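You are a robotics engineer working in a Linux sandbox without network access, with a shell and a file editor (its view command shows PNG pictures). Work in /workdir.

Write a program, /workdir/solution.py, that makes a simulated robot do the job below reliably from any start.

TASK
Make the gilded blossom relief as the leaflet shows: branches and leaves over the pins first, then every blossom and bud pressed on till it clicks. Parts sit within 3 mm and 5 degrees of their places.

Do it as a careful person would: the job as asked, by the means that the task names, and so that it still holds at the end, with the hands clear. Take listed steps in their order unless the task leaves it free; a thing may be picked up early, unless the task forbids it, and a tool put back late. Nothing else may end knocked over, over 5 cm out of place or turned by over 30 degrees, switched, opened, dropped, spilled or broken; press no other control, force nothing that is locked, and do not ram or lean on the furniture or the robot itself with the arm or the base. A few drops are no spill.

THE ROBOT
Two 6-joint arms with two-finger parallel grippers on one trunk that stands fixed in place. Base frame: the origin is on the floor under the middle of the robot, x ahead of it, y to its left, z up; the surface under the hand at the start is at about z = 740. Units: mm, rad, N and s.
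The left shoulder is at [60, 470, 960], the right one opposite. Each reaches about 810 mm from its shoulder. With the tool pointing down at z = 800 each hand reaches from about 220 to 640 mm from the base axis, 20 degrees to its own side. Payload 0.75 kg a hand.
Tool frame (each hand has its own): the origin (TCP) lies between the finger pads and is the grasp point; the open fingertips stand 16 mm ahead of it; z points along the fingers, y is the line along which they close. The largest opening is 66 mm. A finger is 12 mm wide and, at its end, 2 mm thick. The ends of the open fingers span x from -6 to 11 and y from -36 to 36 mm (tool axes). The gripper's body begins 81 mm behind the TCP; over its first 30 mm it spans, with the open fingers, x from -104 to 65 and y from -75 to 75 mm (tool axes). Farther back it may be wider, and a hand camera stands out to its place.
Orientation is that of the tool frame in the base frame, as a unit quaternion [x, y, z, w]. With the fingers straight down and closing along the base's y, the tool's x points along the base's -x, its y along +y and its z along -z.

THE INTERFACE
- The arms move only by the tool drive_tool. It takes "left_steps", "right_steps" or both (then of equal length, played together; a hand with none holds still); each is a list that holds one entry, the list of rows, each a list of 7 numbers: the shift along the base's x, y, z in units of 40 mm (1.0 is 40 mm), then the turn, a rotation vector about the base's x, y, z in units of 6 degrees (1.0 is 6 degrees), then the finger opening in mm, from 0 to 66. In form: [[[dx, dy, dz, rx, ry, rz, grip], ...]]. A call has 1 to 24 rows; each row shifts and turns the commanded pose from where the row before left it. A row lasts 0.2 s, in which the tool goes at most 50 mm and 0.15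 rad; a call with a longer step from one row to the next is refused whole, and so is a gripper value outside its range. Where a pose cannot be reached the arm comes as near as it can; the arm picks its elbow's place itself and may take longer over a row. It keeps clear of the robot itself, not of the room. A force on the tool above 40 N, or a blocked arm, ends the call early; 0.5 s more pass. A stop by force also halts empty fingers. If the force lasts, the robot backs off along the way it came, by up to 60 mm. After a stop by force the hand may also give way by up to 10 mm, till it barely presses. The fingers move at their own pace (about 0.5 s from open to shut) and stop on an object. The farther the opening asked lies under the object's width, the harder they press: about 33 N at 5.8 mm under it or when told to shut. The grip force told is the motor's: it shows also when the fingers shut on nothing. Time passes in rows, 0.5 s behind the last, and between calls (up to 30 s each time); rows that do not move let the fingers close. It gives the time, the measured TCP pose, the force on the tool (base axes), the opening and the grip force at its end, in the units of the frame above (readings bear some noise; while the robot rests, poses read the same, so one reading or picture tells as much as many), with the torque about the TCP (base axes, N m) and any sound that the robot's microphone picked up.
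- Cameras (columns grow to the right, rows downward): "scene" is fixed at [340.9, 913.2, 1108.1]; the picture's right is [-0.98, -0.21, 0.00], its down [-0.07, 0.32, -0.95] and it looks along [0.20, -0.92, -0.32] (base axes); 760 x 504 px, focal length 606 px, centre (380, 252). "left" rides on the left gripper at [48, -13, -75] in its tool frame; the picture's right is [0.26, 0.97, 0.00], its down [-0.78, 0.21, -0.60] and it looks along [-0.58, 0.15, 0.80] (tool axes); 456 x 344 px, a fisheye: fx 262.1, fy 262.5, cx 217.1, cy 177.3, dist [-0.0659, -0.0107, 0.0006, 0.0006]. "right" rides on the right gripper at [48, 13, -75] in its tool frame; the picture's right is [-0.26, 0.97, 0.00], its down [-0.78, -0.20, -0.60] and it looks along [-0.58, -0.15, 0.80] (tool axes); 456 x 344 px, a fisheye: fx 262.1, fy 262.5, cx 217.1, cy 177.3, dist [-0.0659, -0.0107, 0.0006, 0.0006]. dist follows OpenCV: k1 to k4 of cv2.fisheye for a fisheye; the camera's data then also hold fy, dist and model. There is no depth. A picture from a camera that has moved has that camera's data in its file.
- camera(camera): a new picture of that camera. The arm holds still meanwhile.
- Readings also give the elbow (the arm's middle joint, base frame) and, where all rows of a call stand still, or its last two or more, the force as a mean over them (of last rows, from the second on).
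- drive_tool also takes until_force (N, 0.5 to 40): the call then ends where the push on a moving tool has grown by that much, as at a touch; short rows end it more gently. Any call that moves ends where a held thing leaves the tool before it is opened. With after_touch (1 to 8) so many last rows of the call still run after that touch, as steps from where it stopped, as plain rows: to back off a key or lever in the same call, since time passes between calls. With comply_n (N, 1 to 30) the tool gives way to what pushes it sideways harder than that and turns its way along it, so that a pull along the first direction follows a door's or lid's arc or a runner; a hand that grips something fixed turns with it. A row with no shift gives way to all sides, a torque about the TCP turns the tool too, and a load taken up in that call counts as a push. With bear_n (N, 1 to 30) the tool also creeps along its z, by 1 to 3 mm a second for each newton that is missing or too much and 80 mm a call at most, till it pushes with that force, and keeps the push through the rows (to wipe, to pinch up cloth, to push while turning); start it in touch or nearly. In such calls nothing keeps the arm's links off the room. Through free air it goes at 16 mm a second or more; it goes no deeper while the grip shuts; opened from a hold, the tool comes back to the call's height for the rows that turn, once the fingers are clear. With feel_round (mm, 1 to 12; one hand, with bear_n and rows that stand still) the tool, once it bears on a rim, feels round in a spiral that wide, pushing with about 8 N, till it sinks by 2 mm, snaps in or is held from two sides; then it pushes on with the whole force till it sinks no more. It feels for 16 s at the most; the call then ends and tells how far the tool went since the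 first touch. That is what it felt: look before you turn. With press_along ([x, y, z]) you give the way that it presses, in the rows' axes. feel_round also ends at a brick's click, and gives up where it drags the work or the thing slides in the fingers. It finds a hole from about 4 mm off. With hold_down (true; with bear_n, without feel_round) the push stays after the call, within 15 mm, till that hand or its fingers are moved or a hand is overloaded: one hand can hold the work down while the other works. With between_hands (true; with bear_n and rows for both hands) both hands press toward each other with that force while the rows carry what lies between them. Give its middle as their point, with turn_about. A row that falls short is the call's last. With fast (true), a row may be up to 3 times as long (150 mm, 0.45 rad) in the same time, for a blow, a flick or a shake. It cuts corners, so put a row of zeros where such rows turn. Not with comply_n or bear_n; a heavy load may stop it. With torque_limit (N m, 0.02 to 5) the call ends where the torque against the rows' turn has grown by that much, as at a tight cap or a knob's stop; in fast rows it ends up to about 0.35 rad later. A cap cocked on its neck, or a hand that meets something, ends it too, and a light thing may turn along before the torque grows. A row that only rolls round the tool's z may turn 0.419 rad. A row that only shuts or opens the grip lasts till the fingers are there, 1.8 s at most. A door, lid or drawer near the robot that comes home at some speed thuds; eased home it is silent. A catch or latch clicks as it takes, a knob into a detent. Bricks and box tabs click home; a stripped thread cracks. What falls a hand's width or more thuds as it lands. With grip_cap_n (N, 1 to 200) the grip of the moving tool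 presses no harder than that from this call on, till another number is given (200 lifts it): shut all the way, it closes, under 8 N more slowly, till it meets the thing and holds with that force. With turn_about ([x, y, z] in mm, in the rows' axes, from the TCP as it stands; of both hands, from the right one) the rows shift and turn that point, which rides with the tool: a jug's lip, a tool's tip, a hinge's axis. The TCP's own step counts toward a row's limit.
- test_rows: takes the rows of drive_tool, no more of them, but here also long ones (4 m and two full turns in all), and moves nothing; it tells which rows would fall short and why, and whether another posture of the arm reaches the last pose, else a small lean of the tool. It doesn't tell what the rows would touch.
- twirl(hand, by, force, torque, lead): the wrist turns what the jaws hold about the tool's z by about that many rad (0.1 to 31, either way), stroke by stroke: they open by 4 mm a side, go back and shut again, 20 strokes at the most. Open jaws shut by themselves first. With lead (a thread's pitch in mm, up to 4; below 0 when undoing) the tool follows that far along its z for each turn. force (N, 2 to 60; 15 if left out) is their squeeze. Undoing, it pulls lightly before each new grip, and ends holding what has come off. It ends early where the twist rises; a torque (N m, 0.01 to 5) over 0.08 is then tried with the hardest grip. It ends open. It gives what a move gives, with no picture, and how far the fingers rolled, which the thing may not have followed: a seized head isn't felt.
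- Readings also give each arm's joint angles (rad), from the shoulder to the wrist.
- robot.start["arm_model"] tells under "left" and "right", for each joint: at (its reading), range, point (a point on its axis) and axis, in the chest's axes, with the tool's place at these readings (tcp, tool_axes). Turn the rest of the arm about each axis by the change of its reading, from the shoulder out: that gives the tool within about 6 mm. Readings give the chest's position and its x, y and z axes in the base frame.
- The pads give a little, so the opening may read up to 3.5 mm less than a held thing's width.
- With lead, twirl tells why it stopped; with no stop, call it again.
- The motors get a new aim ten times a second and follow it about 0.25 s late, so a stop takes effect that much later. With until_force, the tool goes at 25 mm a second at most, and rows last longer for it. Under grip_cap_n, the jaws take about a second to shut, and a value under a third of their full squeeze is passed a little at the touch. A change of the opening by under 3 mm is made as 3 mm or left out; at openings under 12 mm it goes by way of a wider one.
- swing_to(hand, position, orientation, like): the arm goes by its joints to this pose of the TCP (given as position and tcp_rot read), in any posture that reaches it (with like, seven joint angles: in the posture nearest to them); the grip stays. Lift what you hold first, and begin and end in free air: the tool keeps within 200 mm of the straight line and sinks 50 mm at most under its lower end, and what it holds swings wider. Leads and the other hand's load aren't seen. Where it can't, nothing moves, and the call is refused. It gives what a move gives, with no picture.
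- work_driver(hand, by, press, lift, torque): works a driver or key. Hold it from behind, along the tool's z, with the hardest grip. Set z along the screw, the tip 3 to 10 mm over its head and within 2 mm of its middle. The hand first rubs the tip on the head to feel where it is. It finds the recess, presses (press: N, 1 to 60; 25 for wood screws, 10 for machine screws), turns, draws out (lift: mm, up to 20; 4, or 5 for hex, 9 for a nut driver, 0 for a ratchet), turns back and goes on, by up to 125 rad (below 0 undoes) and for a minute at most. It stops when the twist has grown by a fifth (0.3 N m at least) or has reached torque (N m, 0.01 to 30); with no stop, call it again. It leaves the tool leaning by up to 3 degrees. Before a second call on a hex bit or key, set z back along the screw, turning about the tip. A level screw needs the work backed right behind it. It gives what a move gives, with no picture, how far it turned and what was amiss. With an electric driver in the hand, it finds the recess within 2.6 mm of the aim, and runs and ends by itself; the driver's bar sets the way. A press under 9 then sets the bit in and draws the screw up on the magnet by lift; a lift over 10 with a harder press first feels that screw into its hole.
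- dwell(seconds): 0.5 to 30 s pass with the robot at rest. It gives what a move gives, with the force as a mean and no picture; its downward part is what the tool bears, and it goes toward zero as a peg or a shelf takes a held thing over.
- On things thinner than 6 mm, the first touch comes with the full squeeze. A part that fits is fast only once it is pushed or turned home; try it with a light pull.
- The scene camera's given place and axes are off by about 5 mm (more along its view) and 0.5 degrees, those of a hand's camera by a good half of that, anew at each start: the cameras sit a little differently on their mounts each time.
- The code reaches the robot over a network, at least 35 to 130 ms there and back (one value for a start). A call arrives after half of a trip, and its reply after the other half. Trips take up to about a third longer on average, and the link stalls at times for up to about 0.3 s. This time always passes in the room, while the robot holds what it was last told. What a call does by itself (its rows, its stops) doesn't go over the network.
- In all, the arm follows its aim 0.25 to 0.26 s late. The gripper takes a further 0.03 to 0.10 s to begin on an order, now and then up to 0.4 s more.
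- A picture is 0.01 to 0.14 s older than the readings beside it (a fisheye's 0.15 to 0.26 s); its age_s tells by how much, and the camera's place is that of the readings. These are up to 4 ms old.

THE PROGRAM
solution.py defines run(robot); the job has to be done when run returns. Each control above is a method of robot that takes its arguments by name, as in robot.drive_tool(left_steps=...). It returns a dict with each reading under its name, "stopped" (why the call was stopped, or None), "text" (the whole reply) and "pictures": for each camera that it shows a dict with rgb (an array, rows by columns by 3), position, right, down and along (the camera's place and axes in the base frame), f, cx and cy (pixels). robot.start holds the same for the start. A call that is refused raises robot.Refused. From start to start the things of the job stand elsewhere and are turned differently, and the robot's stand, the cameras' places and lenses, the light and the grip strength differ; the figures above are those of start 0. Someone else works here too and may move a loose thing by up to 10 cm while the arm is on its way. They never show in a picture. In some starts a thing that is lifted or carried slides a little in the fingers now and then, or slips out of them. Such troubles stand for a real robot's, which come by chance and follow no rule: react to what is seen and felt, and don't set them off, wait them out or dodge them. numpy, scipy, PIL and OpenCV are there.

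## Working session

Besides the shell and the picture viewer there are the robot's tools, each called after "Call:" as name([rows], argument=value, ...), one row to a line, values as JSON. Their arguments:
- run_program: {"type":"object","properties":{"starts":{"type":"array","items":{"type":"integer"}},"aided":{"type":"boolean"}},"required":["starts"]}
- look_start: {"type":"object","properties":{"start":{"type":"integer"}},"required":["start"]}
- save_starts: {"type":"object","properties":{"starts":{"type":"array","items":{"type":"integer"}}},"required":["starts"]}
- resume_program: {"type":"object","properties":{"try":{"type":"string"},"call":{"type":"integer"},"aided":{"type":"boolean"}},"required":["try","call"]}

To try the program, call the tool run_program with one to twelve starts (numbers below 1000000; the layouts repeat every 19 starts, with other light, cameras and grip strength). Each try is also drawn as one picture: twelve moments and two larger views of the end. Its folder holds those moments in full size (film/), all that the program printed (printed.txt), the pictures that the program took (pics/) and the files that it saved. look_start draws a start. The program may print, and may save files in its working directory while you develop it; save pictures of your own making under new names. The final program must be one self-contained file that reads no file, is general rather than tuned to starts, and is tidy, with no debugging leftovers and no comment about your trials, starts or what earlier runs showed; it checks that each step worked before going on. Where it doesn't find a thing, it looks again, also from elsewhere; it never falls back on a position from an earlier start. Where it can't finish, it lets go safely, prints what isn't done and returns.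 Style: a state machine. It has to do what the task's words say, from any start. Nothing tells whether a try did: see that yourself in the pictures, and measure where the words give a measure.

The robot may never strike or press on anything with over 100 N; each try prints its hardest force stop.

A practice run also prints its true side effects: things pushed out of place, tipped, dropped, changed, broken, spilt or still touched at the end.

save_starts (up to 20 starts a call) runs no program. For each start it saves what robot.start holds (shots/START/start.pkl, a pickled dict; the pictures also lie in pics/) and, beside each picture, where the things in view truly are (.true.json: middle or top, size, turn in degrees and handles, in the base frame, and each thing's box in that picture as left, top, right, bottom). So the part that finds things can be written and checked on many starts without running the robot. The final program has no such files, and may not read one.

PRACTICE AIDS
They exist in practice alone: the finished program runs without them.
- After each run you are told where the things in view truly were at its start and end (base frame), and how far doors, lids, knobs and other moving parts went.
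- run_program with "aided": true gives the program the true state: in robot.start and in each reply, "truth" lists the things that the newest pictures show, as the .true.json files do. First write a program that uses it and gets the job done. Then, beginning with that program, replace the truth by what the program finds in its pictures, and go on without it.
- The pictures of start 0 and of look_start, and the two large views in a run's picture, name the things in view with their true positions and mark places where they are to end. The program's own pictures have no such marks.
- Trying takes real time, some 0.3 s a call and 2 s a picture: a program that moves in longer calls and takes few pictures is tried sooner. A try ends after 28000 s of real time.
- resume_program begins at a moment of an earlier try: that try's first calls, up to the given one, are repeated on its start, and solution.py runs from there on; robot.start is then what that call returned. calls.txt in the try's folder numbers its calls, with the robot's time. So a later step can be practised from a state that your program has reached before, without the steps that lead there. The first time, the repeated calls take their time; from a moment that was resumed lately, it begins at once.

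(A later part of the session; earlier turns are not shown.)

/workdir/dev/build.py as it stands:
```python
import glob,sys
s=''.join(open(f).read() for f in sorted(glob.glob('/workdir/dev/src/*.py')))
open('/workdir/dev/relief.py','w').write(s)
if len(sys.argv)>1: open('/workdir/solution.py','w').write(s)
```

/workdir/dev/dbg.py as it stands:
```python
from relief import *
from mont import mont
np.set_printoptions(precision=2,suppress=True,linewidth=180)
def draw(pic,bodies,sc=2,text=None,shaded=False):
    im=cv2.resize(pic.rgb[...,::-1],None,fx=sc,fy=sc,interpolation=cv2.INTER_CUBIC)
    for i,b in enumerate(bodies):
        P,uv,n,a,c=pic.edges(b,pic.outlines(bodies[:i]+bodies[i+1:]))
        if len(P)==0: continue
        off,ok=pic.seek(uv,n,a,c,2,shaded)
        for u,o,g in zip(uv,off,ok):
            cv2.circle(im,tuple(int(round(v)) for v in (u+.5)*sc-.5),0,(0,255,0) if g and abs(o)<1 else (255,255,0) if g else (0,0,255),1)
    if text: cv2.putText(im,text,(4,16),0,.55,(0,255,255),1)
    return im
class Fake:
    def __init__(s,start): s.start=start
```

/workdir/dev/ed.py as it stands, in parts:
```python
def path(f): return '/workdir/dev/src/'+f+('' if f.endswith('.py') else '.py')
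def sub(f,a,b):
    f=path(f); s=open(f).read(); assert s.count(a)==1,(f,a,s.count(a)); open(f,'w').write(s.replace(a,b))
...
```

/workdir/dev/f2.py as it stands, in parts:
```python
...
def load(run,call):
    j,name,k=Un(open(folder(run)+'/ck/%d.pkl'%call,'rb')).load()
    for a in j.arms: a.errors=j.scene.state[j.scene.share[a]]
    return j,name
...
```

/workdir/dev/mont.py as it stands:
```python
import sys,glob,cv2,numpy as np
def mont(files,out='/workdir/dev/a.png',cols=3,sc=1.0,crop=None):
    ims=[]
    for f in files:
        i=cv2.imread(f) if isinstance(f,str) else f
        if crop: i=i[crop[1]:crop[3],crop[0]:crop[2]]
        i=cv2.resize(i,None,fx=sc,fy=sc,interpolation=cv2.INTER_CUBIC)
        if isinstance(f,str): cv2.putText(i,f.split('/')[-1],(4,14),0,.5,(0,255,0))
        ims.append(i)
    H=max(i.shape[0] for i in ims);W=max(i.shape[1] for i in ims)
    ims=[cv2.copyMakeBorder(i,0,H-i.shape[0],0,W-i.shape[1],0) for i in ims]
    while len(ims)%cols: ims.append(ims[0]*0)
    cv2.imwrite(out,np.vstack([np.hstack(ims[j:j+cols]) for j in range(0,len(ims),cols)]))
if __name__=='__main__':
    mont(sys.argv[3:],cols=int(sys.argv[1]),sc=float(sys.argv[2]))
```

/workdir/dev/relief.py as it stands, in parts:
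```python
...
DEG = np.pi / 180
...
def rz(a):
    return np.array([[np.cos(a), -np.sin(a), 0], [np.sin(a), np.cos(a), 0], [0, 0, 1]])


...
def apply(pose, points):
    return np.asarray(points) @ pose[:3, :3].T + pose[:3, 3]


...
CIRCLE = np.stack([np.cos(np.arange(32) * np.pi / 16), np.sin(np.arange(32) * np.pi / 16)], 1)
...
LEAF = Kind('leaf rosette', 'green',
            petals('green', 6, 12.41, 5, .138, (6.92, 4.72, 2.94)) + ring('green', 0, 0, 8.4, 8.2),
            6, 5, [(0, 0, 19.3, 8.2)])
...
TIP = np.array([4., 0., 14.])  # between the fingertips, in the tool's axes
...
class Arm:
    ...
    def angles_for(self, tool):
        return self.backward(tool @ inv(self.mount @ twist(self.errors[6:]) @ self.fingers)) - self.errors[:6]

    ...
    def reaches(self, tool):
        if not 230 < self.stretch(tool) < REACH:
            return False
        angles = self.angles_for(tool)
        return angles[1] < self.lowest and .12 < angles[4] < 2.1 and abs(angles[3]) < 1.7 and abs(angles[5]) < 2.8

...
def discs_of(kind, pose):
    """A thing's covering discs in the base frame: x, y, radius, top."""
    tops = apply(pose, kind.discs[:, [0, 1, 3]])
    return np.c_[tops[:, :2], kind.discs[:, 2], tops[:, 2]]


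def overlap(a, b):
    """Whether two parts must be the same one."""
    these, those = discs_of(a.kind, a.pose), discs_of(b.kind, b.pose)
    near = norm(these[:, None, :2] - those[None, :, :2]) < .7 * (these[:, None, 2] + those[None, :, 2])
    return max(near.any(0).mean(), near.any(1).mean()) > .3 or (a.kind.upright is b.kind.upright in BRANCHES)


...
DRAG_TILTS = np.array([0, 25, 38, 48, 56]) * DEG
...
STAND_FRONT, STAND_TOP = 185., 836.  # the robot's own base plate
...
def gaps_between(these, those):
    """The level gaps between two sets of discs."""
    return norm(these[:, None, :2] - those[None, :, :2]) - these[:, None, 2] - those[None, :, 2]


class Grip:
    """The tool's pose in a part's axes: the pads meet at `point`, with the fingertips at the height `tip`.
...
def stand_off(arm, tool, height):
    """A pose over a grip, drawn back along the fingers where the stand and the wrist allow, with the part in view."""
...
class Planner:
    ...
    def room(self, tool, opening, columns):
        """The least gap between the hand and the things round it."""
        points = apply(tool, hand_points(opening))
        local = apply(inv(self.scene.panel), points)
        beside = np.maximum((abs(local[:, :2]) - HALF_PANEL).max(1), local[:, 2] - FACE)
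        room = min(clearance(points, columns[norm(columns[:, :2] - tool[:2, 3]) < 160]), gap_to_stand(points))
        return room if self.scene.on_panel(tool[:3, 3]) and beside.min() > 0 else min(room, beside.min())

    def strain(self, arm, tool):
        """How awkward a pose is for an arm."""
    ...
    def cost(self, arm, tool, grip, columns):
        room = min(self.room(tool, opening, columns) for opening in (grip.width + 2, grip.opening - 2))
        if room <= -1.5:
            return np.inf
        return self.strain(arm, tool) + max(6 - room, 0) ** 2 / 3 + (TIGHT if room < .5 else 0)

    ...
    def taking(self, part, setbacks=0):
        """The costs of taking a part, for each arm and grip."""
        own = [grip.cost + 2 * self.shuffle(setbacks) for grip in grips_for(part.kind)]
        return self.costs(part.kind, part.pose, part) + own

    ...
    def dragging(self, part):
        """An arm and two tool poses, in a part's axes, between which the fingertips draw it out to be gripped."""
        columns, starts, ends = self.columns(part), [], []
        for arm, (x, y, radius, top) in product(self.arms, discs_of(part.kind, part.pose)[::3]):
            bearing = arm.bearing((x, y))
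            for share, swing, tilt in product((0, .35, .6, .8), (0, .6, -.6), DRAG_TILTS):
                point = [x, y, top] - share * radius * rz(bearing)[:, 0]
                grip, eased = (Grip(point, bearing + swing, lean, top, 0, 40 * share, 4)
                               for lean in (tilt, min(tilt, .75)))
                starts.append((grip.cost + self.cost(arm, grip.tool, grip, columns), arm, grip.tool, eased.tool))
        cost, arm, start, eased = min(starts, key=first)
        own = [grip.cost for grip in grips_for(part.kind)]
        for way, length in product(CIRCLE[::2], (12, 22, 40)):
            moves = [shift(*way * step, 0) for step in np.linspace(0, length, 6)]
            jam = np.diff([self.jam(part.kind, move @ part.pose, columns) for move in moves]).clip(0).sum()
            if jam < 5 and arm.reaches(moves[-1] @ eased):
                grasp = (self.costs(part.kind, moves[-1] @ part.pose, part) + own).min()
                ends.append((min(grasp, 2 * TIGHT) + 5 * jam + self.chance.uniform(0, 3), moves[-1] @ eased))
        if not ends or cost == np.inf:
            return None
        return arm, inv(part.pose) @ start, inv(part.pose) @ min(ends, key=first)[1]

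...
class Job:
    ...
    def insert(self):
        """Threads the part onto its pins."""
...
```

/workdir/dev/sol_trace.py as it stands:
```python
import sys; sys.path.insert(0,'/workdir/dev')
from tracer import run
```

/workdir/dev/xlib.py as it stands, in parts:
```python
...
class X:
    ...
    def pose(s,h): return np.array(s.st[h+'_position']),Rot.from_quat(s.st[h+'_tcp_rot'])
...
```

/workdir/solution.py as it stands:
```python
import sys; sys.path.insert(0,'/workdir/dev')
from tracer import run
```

```bash
cd /workdir/dev; sed -n 265,300p ../runs/038_start74/trace.txt | cut -c1-200; python3 mont.py 3 1 ../runs/038_start74/v114.jpg ../runs/038_start74/v115.jpg ../runs/038_start74/v116.jpg ../runs/038_start74/v118.jpg ../runs/038_start74/v119.jpg ../runs/038_start74/v123.jpg; cat tracer.py
```

```text
    shut 35.6
    shut 33.3
INJECT leaf rosette [280 96 837] lean 66 panel
RECOVER #698 t1031 sb0
HUNT #698 t1031 sb1
  v112 fallen1 leaf rosette: 0.75 70 [191 115 2] lean 2 | 0.75 70 [190 114 11] lean 179
  v114 fallen2 leaf rosette: 0.86 242 [189 114 -0] lean 1 | 0.75 216 [188 114 9] lean 176
  ADDED leaf rosette [189 114 745] lean 1 floor 0.0  TRUE [184 117 744] tilt 0
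PLAN_PULL #707 t1051 sb1
CHOOSE #707 t1051 sb1
DRAG #711 t1064 sb1
HUNT #711 t1064 sb2
  v116 fallen1 leaf rosette: 0.63 57 [190 117 4] lean 1 | 0.62 55 [190 117 12] lean 175
  v118 fallen2 leaf rosette: 0.91 259 [190 113 0] lean 1 | 0.81 239 [189 113 10] lean 178
  ADDED leaf rosette [190 113 745] lean 1 floor 0.0  TRUE [184 117 744] tilt 0
PLAN_PULL #720 t1086 sb2
CHOOSE #720 t1086 sb2
DRAG #724 t1099 sb2
HUNT #724 t1099 sb3
  v120 fallen1 leaf rosette: 0.69 59 [190 116 12] lean 176 | 0.67 57 [190 114 -0] lean 2
  v122 fallen2 leaf rosette: 0.90 260 [189 114 0] lean 0 | 0.82 241 [189 114 10] lean 177
  ADDED leaf rosette [189 114 745] lean 0 floor 0.0  TRUE [184 117 744] tilt 0
PLAN_PULL #733 t1120 sb3
CHOOSE #733 t1120 sb3
DRAG #737 t1134 sb3
HUNT #737 t1134 sb4
  v124 panel True 0.88 662 [358.9 -36.0 740.3 -93.1] [-0.0 -0.0 -0.2 0.7 -2.0 0.2] 
  v124 fallen1 leaf rosette: 0.71 64 [189 117 5] lean 4 | 0.68 63 [189 114 11] lean 179
  v126 fallen2 leaf rosette: 0.89 244 [189 114 -1] lean 0 | 0.81 229 [189 114 9] lean 178
  ADDED leaf rosette [189 114 745] lean 0 floor 0.0  TRUE [184 117 744] tilt 0
PLAN_PULL #746 t1154 sb4
CHOOSE #746 t1154 sb4
DRAG #750 t1168 sb4
HUNT #750 t1168 sb5
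  v128 fallen1 leaf rosette: 0.15 4 [408 -14 37] lean 146 | 0.13 4 [262 17 40] lean 118
  v129 fallen1 leaf rosette: 0.76 63 [190 114 9] lean 177 | 0.69 58 [191 116 3] lean 3
"""dev only: logs what the job does"""
import pickle,time,copy,sys,os
from dbg import *
import relief as R
from rec import Rec,folder
STATES='calibrate search hunt drag plan_rake rake plan_pull slide choose pick carry align gauge insert fasten withdraw check press_home reopen set_down recover inspect put_back plan_push finish'.split()
f2=lambda v,n=1:'['+' '.join('%.*f'%(n,x) for x in np.ravel(v))+']'
six=lambda P:f2(untwist(P)*[57.3,57.3,57.3,1,1,1])
class T: job=None; rec=None; k=0; fits=[]; nudges=[]; ms=[]; out=None
def log(*a): print(*a,file=T.out,flush=True)
def wrapm(cls,name,after=None,before=None):
    f=getattr(cls,name)
    def g(s,*a,**k):
        b=before(s,*a,**k) if before else None
        r=f(s,*a,**k)
        if after: after(s,r,b,*a,**k)
        return r
    g.__name__=name; setattr(cls,name,g)
def mark(view,body,shaded=False): view.marks=getattr(view,'marks',[])+[(body,shaded)]
def flush():
    v=getattr(T,'view',None)
    if v is not None:
        m=getattr(v,'marks',[]); cv2.imwrite('v%03d.jpg'%v.k,draw(v.picture,[b for b,_ in m],text='%d %s'%(v.k,v.state),shaded=any(s for _,s in m)),[1,88]); T.view=None
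def install():
    def st(name):
        def b(j): T.state=name; name in('choose','rake','plan_pull','plan_push','recover','hunt','align','press_home','check') and not os.path.exists('ck/%d.pkl'%T.rec.n) and checkpoint(j,name); e=j.errand; log('%s #%d t%.0f sb%d'%(name.upper(),T.rec.n,T.rec.last['clock'],j.setbacks),*([e.arm.side,e.kind.name,f2(e.part.pose[:3,3],0),'tilt %.0f'%(e.grip.tilt/DEG),'->',e.place or ('upright' if e.spot is None else f2(e.spot[:2,3],0)),*(['lean %.0f w %.0f cost %.1f'%(lean_of(e.part.kind.attitude)/DEG,e.grip.width,e.grip.cost)] if e.part.kind is not e.part.kind.upright else [])] if name=='pick' else [j.stroke.arm.side,j.stroke.handle,f2(j.stroke.move,0),'from',f2(j.scene.state[24:]*[1,1,1,57.3]),'expect',f2(j.stroke.poses[-1][:2,3]),round(yaw_of(j.stroke.poses[-1])/DEG),'tilt %.0f'%(180-lean_of(j.stroke.tool)/DEG)] if name=='slide' else []))
        wrapm(R.Job,name,before=b)
    for n in STATES+getattr(T,'more',[]):
        if hasattr(R.Job,n): st(n)
    def a(s,v,b,*x): flush(); T.k+=1; v.k=T.k; v.state=T.state; v.call=T.rec.n; T.view=v
    wrapm(R.Scene,'view',a)
    def a(s,r,b,view,others=(),anywhere=True):
        if r: mark(view,(s.relief(),inv(view.camera)@view.panel))
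        if not r or b is None or apart(b,view.panel)>2 or T.state in('calibrate','slide') or T.last.score<.75: log('  v%d panel'%view.k,r,'%.2f %d'%(T.last.score,T.last.agreeing),f2(s.state[24:]*[1,1,1,57.3]),six(inv(b)@view.panel) if r else '',f2(view.arm.errors[:6]/DEG) if T.state=='calibrate' else '')
    wrapm(R.Scene,'find_panel',a,lambda s,*x,**k:setattr(T,'last',Match(None,None)) or s.panel)
    def a(s,r,b,*x,**k): T.last=max(T.last,r,key=lambda m:m.merit)
    wrapm(R.Scene,'fit_panel',a)
    def a(s,r,b,*x,**k): T.m=r; T.ms.append(r)
    wrapm(R.Picture,'match',a)
    def a(s,r,b,view,*x,**k):
        for p in r: mark(view,(p.kind.solids,inv(view.camera)@p.pose))
        log('  v%d parts'%view.k,' '.join(p.kind.name[:2] for p in r),'missing',[k.name[:2] for k in T.job.missing()],len(s.parts))
    wrapm(R.Scene,'find_parts',a)
    def a(s,r,b,view,part,least): mark(view,(part.kind.solids,T.m.pose)); log('  v%d refit'%view.k,r,'%.2f %d'%(T.m.score,T.m.agreeing),six(inv(b)@part.pose))
    wrapm(R.Scene,'refit',a,lambda s,v,p,least:p.pose)
    def a(s,r,b,views,kind,middle,half):
        if r: mark(views[-1],(kind.bared,inv(views[-1].camera)@r[0].pose))
        ms=[]
        for m in r:
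            if all(norm(m.pose[:3,2]-o.pose[:3,2])>.35 or apart(m.pose,o.pose)>10 for o in ms): ms.append(m)
        log('  v%d fallen%d %s:'%(views[-1].k,len(views),kind.name),' | '.join('%.2f %d %s lean %.0f'%(m.score,m.agreeing,f2(m.pose[:3,3]-[0,0,s.table],0),lean_of(m.pose)/DEG) for m in ms[:2]))
    wrapm(R.Scene,'find_fallen',a)
    def a(s,r,b,kind,P):
        p=s.parts[-1]; mid=apply(P,[0,0,kind.level])
        near=sorted([t for t in T.rec.truth or [] if t['name']==kind.name],key=lambda t:norm(np.array(t['centre'])[:2]-mid[:2]))[:1]
        log('  ADDED',p.kind.name,f2(mid,0),'lean %.0f'%(lean_of(P)/DEG),'floor %.1f'%(p.pose[2,3]-s.table),'panel' if s.on_panel(mid) else '',*['TRUE %s tilt %s'%(f2(t['centre'],0),t.get('tilt')) for t in near])
    wrapm(R.Scene,'add_fallen',a)
    def a(s,r,b,errand,hold):
        if errand.part.kind is not errand.part.kind.upright or lean_of(r[0]@hold.pose)>.05: log('    landing',f2(errand.spot[:3,3],0),'n',len(r),'tilt %.0f'%(180-lean_of(r[0])/DEG),'lean %.0f'%(lean_of(r[0]@hold.pose)/DEG),f2(errand.arm.angles_for(r[0]),2))
    wrapm(R.Planner,'landing',a)
    def a(s,r,b,view,hold):
        m=max(T.ms,key=lambda m:m.merit); P=view.arm.fingers@hold.pose; kind=hold.kind
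        mark(view,(kind.solids,P),True); log('  v%d held %.2f %d w%.1f%s'%(view.k,m.score,m.agreeing,view.arm.opening,'*'*(len(T.ms)>1)),six(inv(b)@hold.pose))
        T.fits.append(dict(what='held',state=T.state,k=view.k,call=view.call,kind=kind.name,pose=P,before=view.arm.fingers@b,fingers=view.arm.fingers,opening=view.arm.opening,panel=inv(view.camera)@s.panel,filled=[p.filled for p in s.places],seat=T.job.seat))
    wrapm(R.Scene,'fit_held',a,lambda s,v,h:setattr(T,'ms',[]) or h.pose)
    wrapm(R.Hold,'gauge',lambda s,r,b,eye,by:log('    gauged %.1f'%by))
    def a(s,r,b,view,place):
        if view.panel is None: return
        P=inv(view.camera)@view.panel; e=inv(P@place.pose)@T.m.pose; e=frame(rz(-round(yaw_of(e)/place.kind.period)*place.kind.period))@e if 0 else e@frame(rz(-round(yaw_of(e)/place.kind.period)*place.kind.period))
        if T.state!='inspect': mark(view,(place.kind.solids,T.m.pose))
        if T.state!='inspect' or not r: log('  v%d check'%view.k,place,r,'%.2f %d'%(T.m.score,T.m.agreeing),six(e))
        T.fits.append(dict(what='check',k=view.k,call=view.call,kind=place.kind.name,place=s.places.index(place),good=r,pose=T.m.pose,error=e,score=T.m.score,fingers=view.arm.fingers,opening=view.arm.opening,panel=P,filled=[p.filled for p in s.places]))
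    wrapm(R.Scene,'check_place',a)
    def where(j):
        if j.hold is None or j.seat is None or T.state=='set_down': return ''
        e=inv(j.panel)@j.arm.tool()@j.hold.pose; d=j.panel[:3,:3]@(e[:3,3]-j.seat[:3,3]); d=rz(-j.arm.bearing(j.arm.tool()[:3,3]))@d
        return f2([d[0],d[1],e[2,3]])
    def a(s,r,b,step,point=TIP,free=True,**k):
        T.nudges.append(dict(side=s.side,state=T.state,free=free,step=step,went=apply(s.tool(),point)-b[0],angles=b[1],aim=b[2],angles1=s.angles,aim1=s.aim,point=point,force=s.force,call=T.rec.n))
        if T.state=='set_down' and not free: T.trail.append('F'+f2(s.force,0))
        if T.state in('insert','gauge'): T.trail.append(where(T.job)+('' if free else 'F%.0f'%s.force[2]))
        if T.state=='slide' and not free: T.trail.append(f2(s.force,0)+'w%.0f'%s.opening)
    wrapm(R.Arm,'nudge',a,lambda s,step,point=TIP,*x,**k:(apply(s.tool(),point),s.angles,s.aim))
    def a(s,r,b,force,point=TIP):
        if force: T.trail.append('P%d%s%s%s'%(force,where(T.job),f2(s.force,0),'!' if s.clicked else ''))
        elif T.trail: log('   ',*T.trail); T.trail=[]
    wrapm(R.Arm,'press',a)
    wrapm(R.Job,'let_go',before=lambda s,**k:s.errand.place and T.state=='fasten' and T.trail.append('end'+where(s)))
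    def a(s,r,b,goal,tol,point=TIP,*x,**k):
        if T.state=='rake': log('    rake settle',f2(s.arm.miss(goal,point)),f2(s.arm.force))
        if not r: log('    settle failed',f2(s.arm.miss(goal,point)),s.arm.halted,f2(s.arm.force))
    wrapm(R.Job,'settle',a)
    def a(s,r,b,w):
        if w==0: log('    shut',s.opening)
    wrapm(R.Arm,'set_grip',a)
    def a(s,r,b,tools,*x,**k):
        if T.state in('rake',): log('    move end',f2(s.miss(tools[-1])),f2(s.force),s.halted,'w%.1f'%s.opening)
    wrapm(R.Arm,'move',a)
    T.trail=[]; T.state='start'
class Pk(pickle.Pickler):
    def persistent_id(s,o):
        if type(o) is R.Kind: return ('k',o.name)
        if isinstance(o,Rec): return ('r',)
class Un(pickle.Unpickler):
    def persistent_load(s,i): return T.rec if i[0]=='r' else {k.name:k for k in R.KINDS+[R.PANEL]}[i[1]]
def checkpoint(j,name):
    os.makedirs('ck',exist_ok=True); Pk(open('ck/%d.pkl'%T.rec.n,'wb')).dump((j,name,T.k))
def restore(run,call):
    import glob
    j,name,T.k=Un(open(folder(run)+'/ck/%d.pkl'%call,'rb')).load(); T.rec.n=T.rec.first=call
    for a in j.arms: a.errors=j.scene.state[j.scene.share[a]]
    new=R.Job.__new__(R.Job); return j,name
def go(j,state):
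    first=j.calibrate; j.calibrate=lambda:(delattr(j,'calibrate'),getattr(j,state))[1]; j.run()
def run(robot,setup=None,resume=None):
    T.out=open('trace.txt','w'); install(); T.rec=Rec(robot,log); t=time.time()
    if resume: T.job,name=restore(*resume); setup=setup or (lambda j:go(j,name))
    else: T.job=R.Job(T.rec)
    try:
        (setup or R.Job.run)(T.job)
    finally:
        flush(); T.rec.save(); pickle.dump((T.fits,T.nudges),open('fits.pkl','wb')); print('calls',T.rec.n,'views',T.k,'clock',T.rec.last['clock'],'cpu %.0f'%time.process_time(),'wall %.0f'%(time.time()-t))
```

View /workdir/dev/a.png

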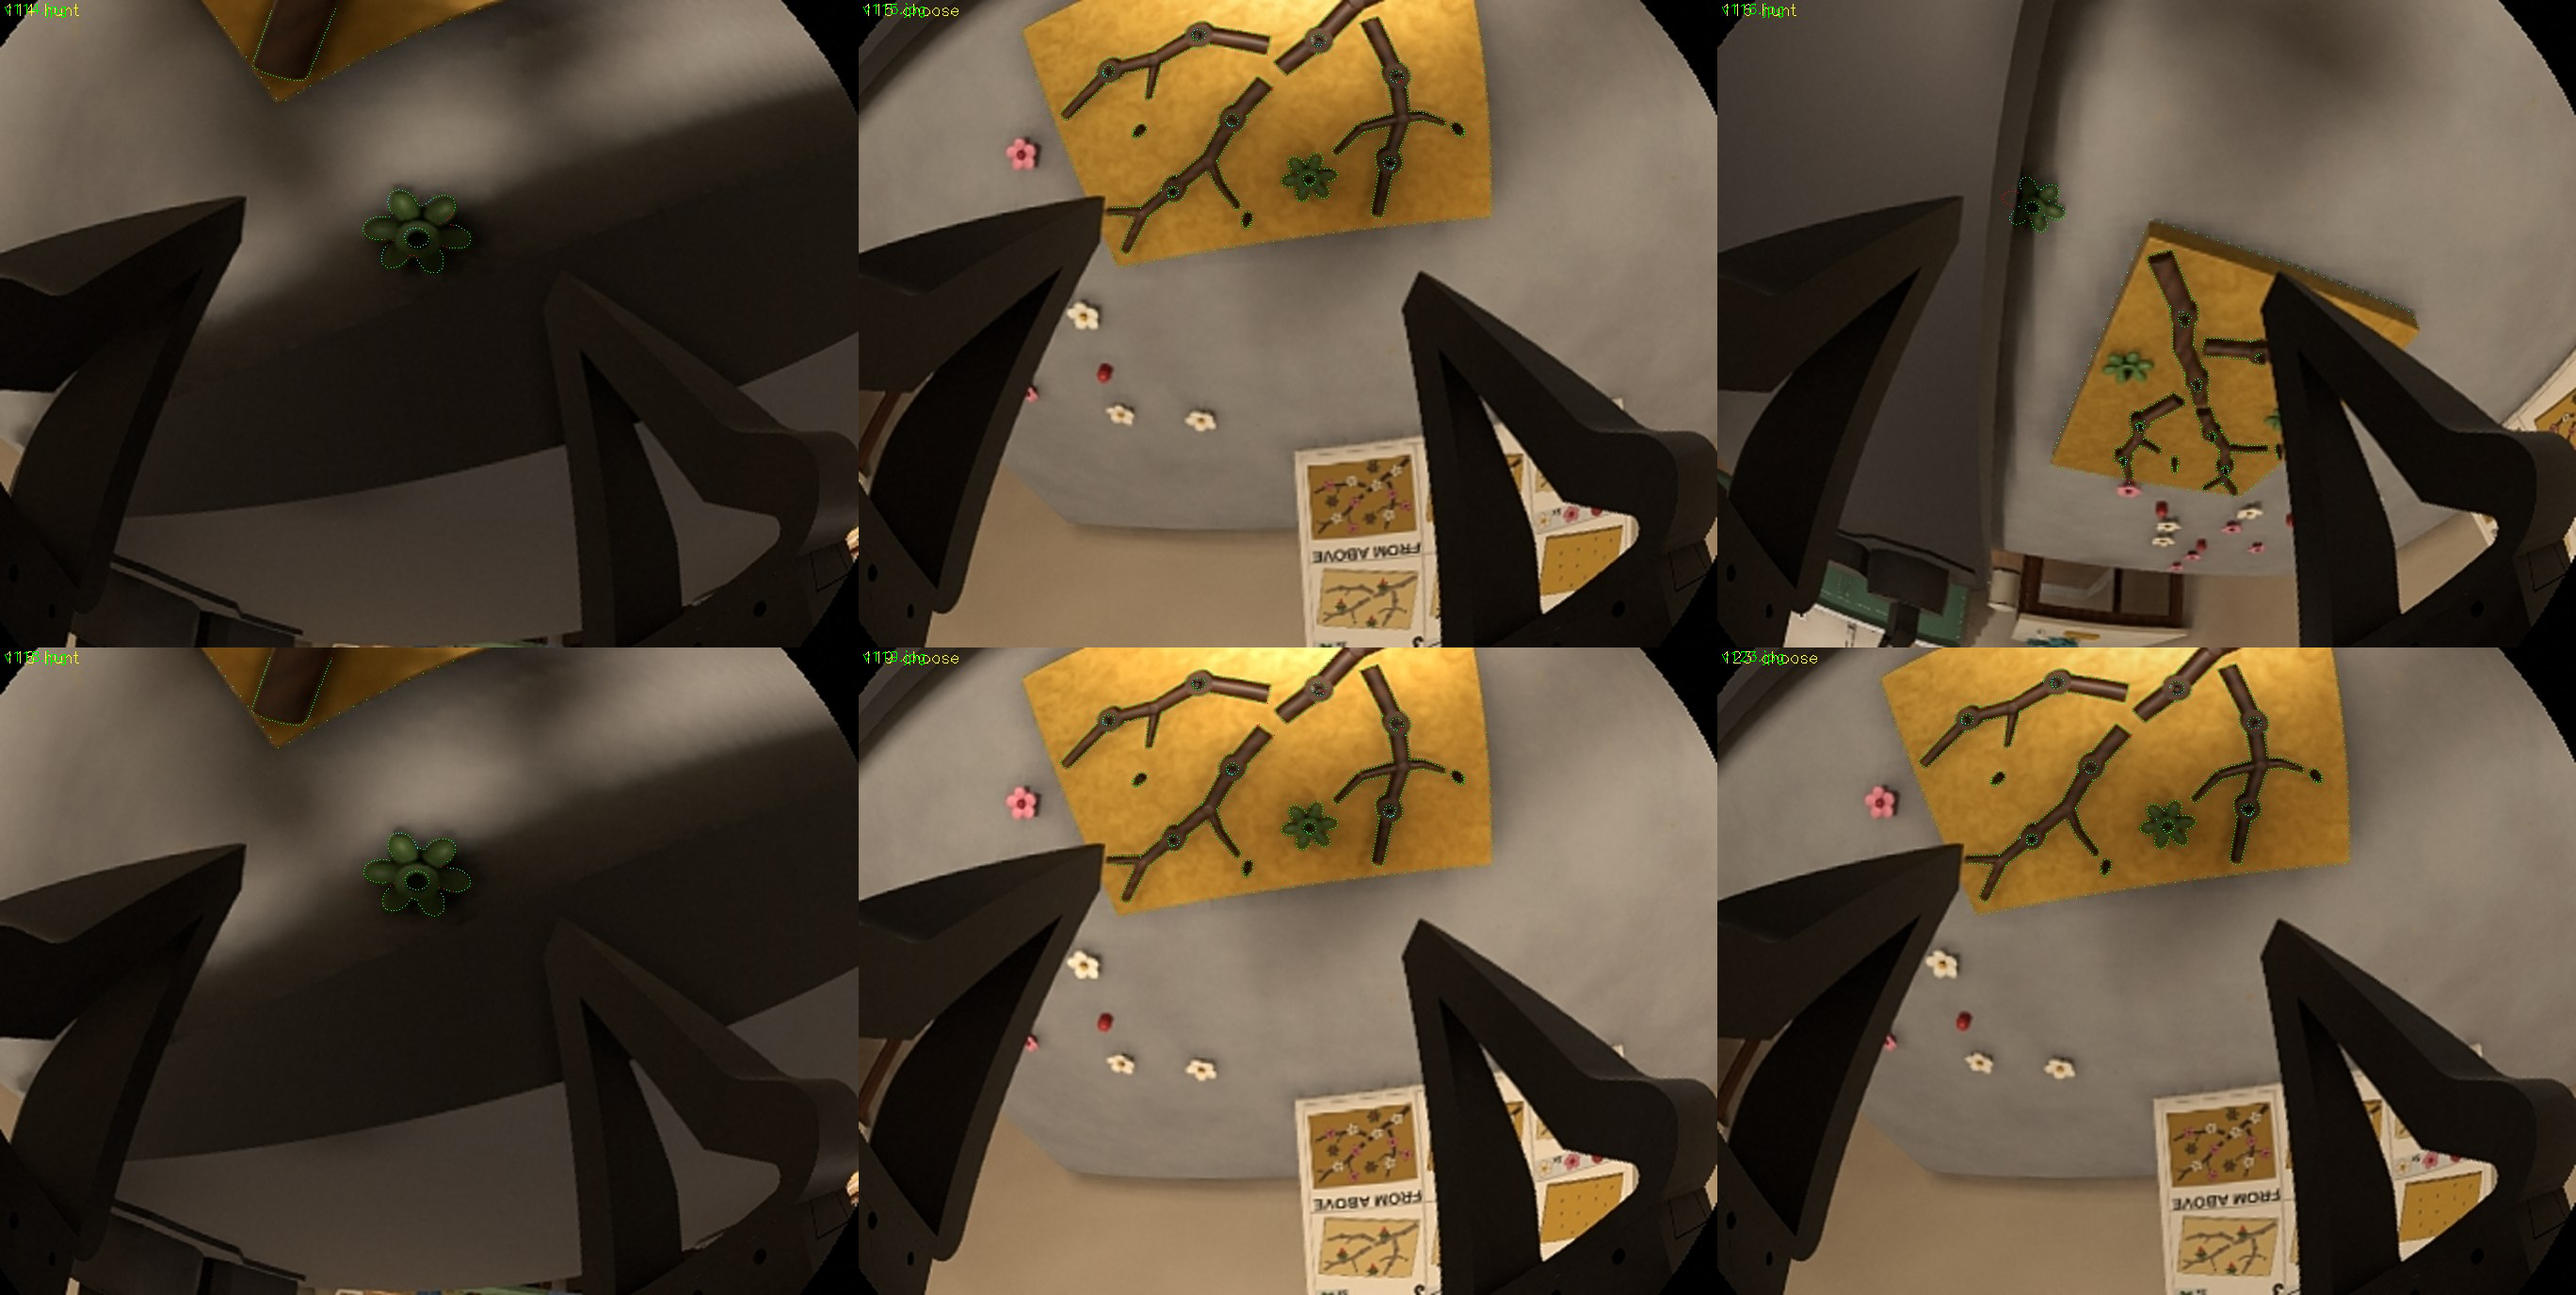

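```bash
cd /workdir/dev; cat f2.py | head -20; ls ../runs/038_start74/ck | sort -n | tr '\n' ' '; cat > y1.py <<'E'
from f2 import load
import relief as R
from relief import *
j,st=load('038_start74',707)
print(st,[(p.kind.name,p.pose[:3,3].round()) for p in j.scene.parts if p.kind is LEAF])
P=j.planner
part=[p for p in j.scene.parts if p.kind is LEAF][0]
print(P.dragging(part))
columns=P.columns(part)
res=[]
for arm,(x,y,radius,top) in product(P.arms,discs_of(part.kind,part.pose)[::3]):
    bearing=arm.bearing((x,y))
    for share,swing,tilt in product((0,.35,.6,.8),(0,.6,-.6,1.2,-1.2,1.8,-1.8),DRAG_TILTS):
        point=[x,y,top]-share*radius*rz(bearing+swing)[:,0]
        grip=Grip(point,bearing+swing,tilt,top,0,40*share,4)
        c=grip.cost+P.cost(arm,grip.tool,grip,columns)
        res.append((c,arm.side,share,swing,round(tilt/DEG),round(P.room(grip.tool,2,columns),1),P.strain(arm,grip.tool),arm.angles_for(grip.tool).round(2)))
for r in sorted(res,key=first)[:10]: print(r)
T=P.taking(part); print(T.min())
E
python3 y1.py
```

```text
import tracer
from tracer import *
import sys
def load(run,call):
    j,name,k=Un(open(folder(run)+'/ck/%d.pkl'%call,'rb')).load()
    for a in j.arms: a.errors=j.scene.state[j.scene.share[a]]
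    return j,name
if __name__=='__main__':
    j,name=load('026_start7',1797); print(name)
    for part in j.scene.tumbled():
        take=j.planner.taking(part); put=np.array([g.righting for g in grips_for(part.kind)])
        print(part.kind.name,part.pose[:3,3].round(),lean_of(part.kind.attitude)/DEG,len(put),take.min(),put.min())
        for g,t,p in zip(grips_for(part.kind),take.T,put):
            if p<np.inf or t.min()<10: print('  tilt %.0f head %.0f w %.0f sp %.0f'%(g.tilt/DEG,np.arctan2(-g.tool[1,0],-g.tool[0,0])/DEG,g.width,g.opening-g.width),t.round(1),round(p,1))
51.pkl 77.pkl 101.pkl 129.pkl 151.pkl 174.pkl 188.pkl 206.pkl 209.pkl 226.pkl 236.pkl 258.pkl 269.pkl 281.pkl 308.pkl 311.pkl 324.pkl 350.pkl 353.pkl 370.pkl 382.pkl 406.pkl 417.pkl 429.pkl 454.pkl 457.pkl 463.pkl 489.pkl 512.pkl 537.pkl 540.pkl 565.pkl 585.pkl 595.pkl 607.pkl 631.pkl 634.pkl 675.pkl 698.pkl 707.pkl 711.pkl 720.pkl 724.pkl 733.pkl 737.pkl 746.pkl 750.pkl 763.pkl 768.pkl 781.pkl 785.pkl 795.pkl 799.pkl 808.pkl 813.pkl 826.pkl 830.pkl 843.pkl 847.pkl 882.pkl 886.pkl 899.pkl 904.pkl 914.pkl 918.pkl 931.pkl 936.pkl 945.pkl 950.pkl 964.pkl 969.pkl 983.pkl 987.pkl 999.pkl 1003.pkl 1017.pkl 1021.pkl 1032.pkl 1037.pkl 1046.pkl 1073.pkl 1095.pkl 1114.pkl plan_pull [('leaf rosette', array([189., 114., 740.]))]
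None
(np.float64(41.53123190047224), 'left', 0.8, -1.8, 38, np.float64(10.0), np.float64(4.643814631894388), array([-0.92, -0.68,  1.55, -0.55,  1.18,  2.45]))
(np.float64(47.518232992876385), 'left', 0.8, -1.8, 48, np.float64(3.1), np.float64(5.0113680338880116), array([-0.87, -0.59,  1.46, -0.63,  1.34,  2.52]))
(np.float64(inf), 'left', 0, 0, 0, np.float64(-33.4), inf, array([-1.25, -0.89,  1.78,  0.06,  0.7 , -0.05]))
(np.float64(inf), 'left', 0, 0, 25, np.float64(-38.8), inf, array([-1.25, -1.  ,  2.12,  0.26,  0.03, -0.26]))
(np.float64(inf), 'left', 0, 0, 38, np.float64(-55.1), inf, array([-1.25, -0.97,  2.27,  3.19,  0.41, -3.18]))
(np.float64(inf), 'left', 0, 0, 48, np.float64(-63.8), inf, array([-1.25, -0.89,  2.36,  3.19,  0.75, -3.19]))
(np.float64(inf), 'left', 0, 0, 56, np.float64(-79.4), inf, array([-1.25, -0.79,  2.39,  3.19,  1.03,  3.09]))
(np.float64(inf), 'left', 0, 0.6, 0, np.float64(-29.4), inf, array([-1.24, -0.89,  1.78,  0.06,  0.7 , -0.65]))
(np.float64(inf), 'left', 0, 0.6, 25, np.float64(-42.2), inf, array([-1.4 , -0.97,  2.05,  1.13,  0.35, -1.81]))
(np.float64(inf), 'left', 0, 0.6, 38, np.float64(-55.1), inf, array([-1.5 , -0.93,  2.16,  1.86,  0.51, -2.62]))
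inf
```

```bash
cd /workdir/dev; sed -n 378,477p src/f_plan.py; cat ed.py; cat drops.py
```

```text
    def jam(self, kind, pose, columns):
        """How far a part at a pose overlaps other things and the panel's edge."""
        discs = discs_of(kind, pose)
        edge = abs((abs(apply(inv(self.scene.panel), discs[:, :3])[:, :2]) - HALF_PANEL).max(1))
        return max((discs[:, 2] - edge).max(), 0) + max(-gaps_between(discs, columns).min(), 0)

    def free_spots(self, part, taker, putter, panel_poses):
        """Poses on the table with room round them, those that suit both arms first."""
        def trouble(point):
            reaches = np.array([taker.distance(point), putter.distance(point)])
            return (((reaches - 450) / 60) ** 2).sum() + norm(point - part.pose[:3, 3]) / 100

        columns = self.columns(part)
        points = [np.array([x, y, self.scene.table]) for x in range(260, 590, 25) for y in range(-575, 600, 25)]
        for point in sorted(points, key=trouble):
            swing = taker.bearing(point) - taker.bearing(part.pose[:3, 3])
            for turn in (0, .8, -.8, 1.6, -1.6, 2.4, -2.4, np.pi) if len(part.kind.turns) == 1 else (0,):
                spot = flat(*point, yaw_of(part.pose) + swing + turn)
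                discs = discs_of(part.kind, spot)
                if (gaps_between(discs, columns).min() > 30 and gap_to_panel(discs, panel_poses) > 45
                        and discs[:, 0].min() > 225):
                    yield spot

    def landing(self, errand, hold):
        """The tool's poses that put a held part down: on the errand's spot, on another, or else where it lay."""
        arm, grip, columns = errand.arm, errand.grip, self.columns()
        way = way_down(hold.kind, inv(hold.pose), grip.width)[0]
        planned = [] if errand.spot is None else [errand.spot]
        others = self.free_spots(Part(hold.kind, errand.part.pose), arm, arm, [self.scene.panel])
        for number, spot in enumerate(chain(planned, islice(others, 600))):
            tool = self.best_turn(arm, hold.kind, way[0], grip, spot, columns)[1]
            if tool is not None:
                errand.spot = tool @ inv(way[0])
                worst = max(self.cost(arm, errand.spot @ tool, grip, columns) for tool in way)
                if worst < (TIGHT if number < len(planned) else 5 + number / 10):
                    return [errand.spot @ tool for tool in way]
        errand.spot = errand.taken_with @ hold.pose
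        return [errand.taken_with]

    def clearing(self, panel_poses, setbacks):
        """The parts that lie in the panel's way, and an errand that takes one of them aside."""
        parts = [part for part in self.scene.parts if not self.scene.on_panel(part.pose[:3, 3])
                 and gap_to_panel(discs_of(part.kind, part.pose), panel_poses) < 20]
        for part in parts:
            gentle = np.where([[grip.tilt < STEEPEST_FITTING for grip in grips_for(part.kind)]] * 2, 0, np.inf)
            errand = self.detour(part, self.taking(part, setbacks), gentle, panel_poses)
            if errand:
                return parts, errand
        return parts, None

    def pull(self, goal):
        """The stroke on a pin that brings the panel nearest to a pose."""
        panel, ways = self.scene.panel, []
        for pin in PINS:
            covers = [place.kind for place in self.scene.places if place.filled is not None and place.sits_on(pin)]
            if not any(kind in CLICKING for kind in covers):
                ways += [(pin, move, apply(panel, [*pin, 30.5 if covers else 22]), move)
                         for move in fan(apply(goal, [*pin, 0]) - apply(panel, [*pin, 0]), 110)]
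        return self.best_stroke(ways, goal, True)

    def push(self, goal):
        """The stroke on an edge that brings the panel nearest to a pose."""
        panel, ways = self.scene.panel, []
        wanted = (inv(panel) @ goal)[:2, 3]
        for inward, along in np.array([[(0, 1), (1, 0)], [(1, 0), (0, 1)], [(-1, 0), (0, 1)]]):
            ahead, normal = max(wanted @ inward, 0), panel[:3, :2] @ inward
            moves = fan(ahead * normal + np.clip(wanted @ along, -.4 * ahead, .4 * ahead) * panel[:3, :2] @ along, 80)
            for share in np.linspace(-.8, .8, 17):
                handle = (share * along - inward) * HALF_PANEL
                start = apply(panel, [*handle, 11]) - (PUSH_GAP + 8) * normal
                ways += [(handle, move, start, normal) for move in moves if move @ normal > .9 * norm(move)]
        return self.best_stroke(ways, goal, False)

    def best_stroke(self, ways, goal, pinched):
        """Ways are a handle, its move, where the fingertips start, and the line along which they had best close."""
        panel, columns, best, least = self.scene.panel, self.columns(), None, np.inf
        lefts = [distance_left(slid(panel, *way[:2])[-1], goal) for way in ways]
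        if pinched:
            opening, least_room, skew_cost, skews = PIN_OPENING, .5, 20, (0, .4, -.4)
        else:
            opening, least_room, skew_cost, skews = 0, 5, 0, (0, .5, 1, 1.5, -.5, -1, -1.5)
        for left, (handle, move, start, line) in sorted(zip(lefts, ways), key=first):
            if left > min(least, distance_left(panel, goal) - 6):
                break
            along = heading_of(line)
            for arm, side, skew, tilt in product(self.arms, (1, -1), skews, TILTS[:5]):
                grip = Grip(start + 3 * UP, along + side * np.pi / 2 + skew, tilt, start[2], 0, skew_cost * skew ** 2)
                tools = [grip.tool, shift(move) @ grip.tool]
                cost = left + 2 * (grip.cost + sum(self.strain(arm, tool) for tool in tools))
                if (cost < least and self.room(grip.tool, opening, columns) > least_room
                        and gap_to_stand(apply(tools[1], hand_points(opening))) > 8):
                    best, least = Stroke(arm, grip.tool, handle, move, panel, pinched), cost
        return best


def fan(move, longest):
    """Level moves about a wanted one."""
    move = move * (1, 1, 0)
    return [rz(turn) @ move * min(share, longest / (norm(move) + 1e-6))
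            for turn in (0, .15, -.15, .3, -.3) for share in {1, 1 if norm(move) > longest else .7}]
def path(f): return '/workdir/dev/src/'+f+('' if f.endswith('.py') else '.py')
def sub(f,a,b):
    f=path(f); s=open(f).read(); assert s.count(a)==1,(f,a,s.count(a)); open(f,'w').write(s.replace(a,b))
def between(f,a,b,new):
    """replace from marker a up to (not including) marker b"""
    f=path(f); s=open(f).read(); assert s.count(a)==1,(f,a,s.count(a)); i=s.index(a); j=s.index(b,i+1) if b else len(s); open(f,'w').write(s[:i]+new+s[j:])
"""dev only: full runs in which the fingers are opened on purpose now and then"""
import tracer
from tracer import *
def inject(chance=.35,most=7,steep=100,panel_share=.4,kinds=None):
    rng=np.random.default_rng(int(abs(T.rec.start['left_position'][0]*977+T.rec.start['right_position'][1]*131)))
    carry=R.Job.carry; count=[0]; last=[None]
    def dropping(j):
        e=j.errand
        if count[0]>=most or rng.random()>chance or j.setbacks or (kinds and e.kind not in kinds): return carry(j)
        arm=j.arm; over=rng.random()<panel_share
        for _ in range(300):
            p=apply(j.scene.panel,[rng.uniform(-130,130),rng.uniform(-90,90),0]) if over else np.array([rng.uniform(300,520),arm.sign*rng.uniform(150,380),j.scene.table])
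            tool=frame(rz(rng.uniform(-np.pi,np.pi))@ry(np.pi-rng.choice([-1,1])*rng.uniform(0,steep)*DEG)@rz(rng.uniform(-.6,.6)),p)
            tool=shift(0,0,j.scene.table+68-apply(tool,j.extremes())[:,2].min())@tool
            if j.planner.strain(arm,tool)<6 and gap_to_stand(apply(tool,OPEN_HAND))>30: break
        else: return carry(j)
        count[0]+=1; j.travel(tool); log('INJECT',e.kind.name,f2(tool[:3,3],0),'lean %.0f'%(lean_of(tool@j.hold.pose)/DEG),'panel' if over else 'table')
        arm.set_grip(OPEN); arm.move([arm.tool()@shift(0,0,-30)]); raise R.Dropped
    dropping.__name__='carry'; R.Job.carry=dropping
def run(robot,**k):
    tracer.run(robot,lambda j:(inject(**k),j.run()))
```

```bash
cd /workdir/dev; cp -r src src_038; python3 - <<'E'
from ed import *
sub('f_plan',"""            bearing = arm.bearing((x, y))
            for share, swing, tilt in product((0, .35, .6, .8), (0, .6, -.6), DRAG_TILTS):
                point = [x, y, top] - share * radius * rz(bearing)[:, 0]
                grip, eased = (Grip(point, bearing + swing, lean, top, 0, 40 * share, 4)
                               for lean in (tilt, min(tilt, .75)))
""","""            for share, swing, tilt in product((0, .35, .6, .8), (0, .6, -.6, 1.2, -1.2, 1.8, -1.8), DRAG_TILTS):
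                heading = arm.bearing((x, y)) + swing
                point = [x, y, top] - share * radius * rz(heading)[:, 0]
                grip, eased = (Grip(point, heading, lean, top, 0, 40 * share, 4) for lean in (tilt, min(tilt, .75)))
""")
sub('f_plan',"if jam < 5 and arm.reaches(moves[-1] @ eased):","if jam < 5 and self.strain(arm, moves[-1] @ eased) < np.inf:")
sub('f_plan',"for way, length in product(CIRCLE[::2], (12, 22, 40)):","for way, length in product(CIRCLE[::2], (12, 22, 40, 60)):")
sub('f_plan','''"""How far a part at a pose overlaps other things and the panel's edge."""''','''"""How far a part at a pose overlaps other things, the panel's edge and the stand."""''')
sub('f_plan',"""        return max((discs[:, 2] - edge).max(), 0) + max(-gaps_between(discs, columns).min(), 0)
""","""        overlaps = discs[:, 2] - edge, -gaps_between(discs, columns), STAND_FRONT + discs[:, 2] - discs[:, 0]
        return sum(overlap.max(initial=0) for overlap in overlaps)
""")
E
python3 build.py; cat > y1.py <<'E'
from f2 import load
import relief as R,time
from relief import *
j,st=load('038_start74',707)
P=j.planner
part=[p for p in j.scene.parts if p.kind is LEAF][0]
for k in range(3):
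    t=time.time(); w=P.dragging(part); print(time.time()-t,w[0].side,[apply(part.pose@x,TIP).round() for x in w[1:]],w[0].angles_for(part.pose@w[1]).round(2), w[0].angles_for(stand_off(w[0],part.pose@w[1],68)).round(2))
for x in range(189,270,10):
    part.pose[0,3]=x; print(x,P.taking(part).min())
E
python3 y1.py
```

```text
1.5632994174957275 left [array([203., 116., 754.]), array([245.,  73., 754.])] [-0.92 -0.68  1.55 -0.55  1.18  2.45] [-0.85 -0.79  1.45 -0.48  1.38  2.38]
1.5982210636138916 left [array([203., 116., 754.]), array([223., 107., 754.])] [-0.92 -0.68  1.55 -0.55  1.18  2.45] [-0.85 -0.79  1.45 -0.48  1.38  2.38]
1.7233328819274902 left [array([203., 116., 754.]), array([226.,  60., 754.])] [-0.92 -0.68  1.55 -0.55  1.18  2.45] [-0.85 -0.79  1.45 -0.48  1.38  2.38]
189 inf
199 6.261422962165594
209 3.5881790623020824
219 3.6341821776047865
229 3.6792218560009027
239 4.131525488459962
249 5.181014525474312
259 119.43019481705092
269 inf
```

```bash
cd /workdir; cat > solution.py <<'E'
import sys; sys.path.insert(0,'/workdir/dev')
import tracer
def run(robot): tracer.run(robot,resume=('038_start74',707))
E
```

```text
(no output)
```

Call:
resume_program(try="038_start74", call=707, aided=true)

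```text
start 74: the program ran to its end; ended at 1890 s after 702 calls; force stops 0; side effects: none; picture: runs/047_start74/film.png
truly, at the start (base frame, mm): gilded panel middle [554.0, 19.0, 758.0], turned -85.0 degrees; thick branch middle [341.0, 248.0, 744.0], turned -106.0 degrees; long branch middle [613.0, 306.0, 744.0], turned -105.0 degrees; forked branch middle [391.0, 416.0, 744.0], turned -66.0 degrees; bent branch middle [515.0, 296.0, 744.0], turned -94.0 degrees; leaf rosette middle [695.0, 224.0, 744.0], turned -101.0 degrees; leaf rosette middle [713.0, 287.0, 744.0], turned -76.0 degrees; leaf rosette middle [741.0, 372.0, 744.0], turned -53.0 degrees; white blossom middle [400.0, -158.0, 747.0], turned -91.0 degrees; white blossom middle [503.0, -258.0, 747.0], turned -49.0 degrees; white blossom middle [650.0, -295.0, 747.0], turned -58.0 degrees; white blossom middle [416.0, -332.0, 747.0], turned 12.0 degrees; white blossom middle [672.0, -200.0, 747.0], turned 45.0 degrees; pink blossom middle [333.0, -230.0, 747.0], turned 89.0 degrees; pink blossom middle [508.0, -322.0, 747.0], turned 66.0 degrees; pink blossom middle [598.0, -180.0, 747.0], turned 102.0 degrees
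truly, at the end (base frame, mm): gilded panel middle [546.0, 13.0, 758.0], turned -89.0 degrees; thick branch middle [483.0, 92.0, 764.0], turned -89.0 degrees; long branch middle [586.0, -48.0, 764.0], turned -89.0 degrees; forked branch middle [569.0, 92.0, 764.0], turned -89.0 degrees; bent branch middle [505.0, -48.0, 764.0], turned -89.0 degrees; leaf rosette middle [605.0, 35.0, 764.0], turned 92.0 degrees; leaf rosette middle [457.0, 51.0, 764.0], turned 92.0 degrees; leaf rosette middle [547.0, -71.0, 764.0], turned -148.0 degrees; white blossom middle [598.0, -60.0, 776.0], turned -17.0 degrees; white blossom middle [510.0, 58.0, 776.0], turned 56.0 degrees; white blossom middle [599.0, 90.0, 776.0], turned -17.0 degrees; white blossom middle [492.0, -13.0, 776.0], turned 56.0 degrees; white blossom middle [473.0, 117.0, 776.0], turned 129.0 degrees; pink blossom middle [554.0, -6.0, 776.0], turned 127.0 degrees; pink blossom middle [539.0, 101.0, 776.0], turned 56.0 degrees; pink blossom middle [631.0, -14.0, 776.0], turned 127.0 degrees
The relief is made.
calls 1409 views 218 clock 1890.1 cpu 50 wall 924
```

```bash
cd /workdir/dev; ls ../runs | tail -15; ./ev 047_start74 | head -40; cat ../solution.py; cat sm.py
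```

```text
037_start68
037_start69
038_start70
038_start71
038_start72
038_start73
038_start74
038_start75
038_start76
038_start77
038_start78
038_start79
038_start80
038_start81
047_start74
DRAG #711 sb1
v119 0.81   ADDED leaf [206 109 745] lean 2 0.0  TRUE [200 111 744] tilt 0
WITHDRAW #1112 sb0
  v201 refit False 0.00 0 
v204 0.97   ADDED bud [518 -285 751] lean 1 0.0 
import sys; sys.path.insert(0,'/workdir/dev')
import tracer
def run(robot): tracer.run(robot,resume=('038_start74',707))
import sys,glob,re,collections
for d in sorted(glob.glob('/workdir/runs/%s*'%sys.argv[1]),key=lambda d:(d[:18],int(d.split('start')[1]))):
    L=open(d+'/trace.txt').read().split('\n'); c=collections.Counter(); kind=None; ev=[]
    for l in L:
        w=l.split(' ')
        if l[:1].isupper():
            c[w[0]]+=1
            if w[0]=='PICK': kind=w[5][:2]
            if w[0] not in 'CALIBRATE PLAN_PULL CHOOSE PICK CARRY ALIGN INSERT FASTEN CHECK GAUGE SLIDE INSPECT PUT_BACK PLAN_PUSH FINISH SET_DOWN'.split(): ev.append('%s:%s%s'%(w[0][:4].lower(),kind,w[1] if w[0]!='WITHDRAW' else ''))
        if 'refit False' in l: ev.append('refit-'+kind)
        if 'settle failed' in l: ev.append('settle')
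        if 'held' in l and '*' in l: c['slid']+=1
        if ' check ' in l and 'False' in l: c['badcheck']+=1
    out=[]
    for e in ev:
        if out and out[-1][0]==e: out[-1][1]+=1
        else: out.append([e,1])
    print(d.split('/')[-1],'picks',c['PICK'],'down',c['SET_DOWN'],'slides',c['SLIDE'],'slid',c['slid'],'badcheck',c['badcheck'],' '.join(e+('*%d'%n if n>1 else '') for e,n in out)[:600])
```

```bash
cd /workdir; cp dev/sol_trace.py solution.py; df -h /workdir | tail -1
```

```text
/dev/vda        252G  8.7G   73G  11% /
```

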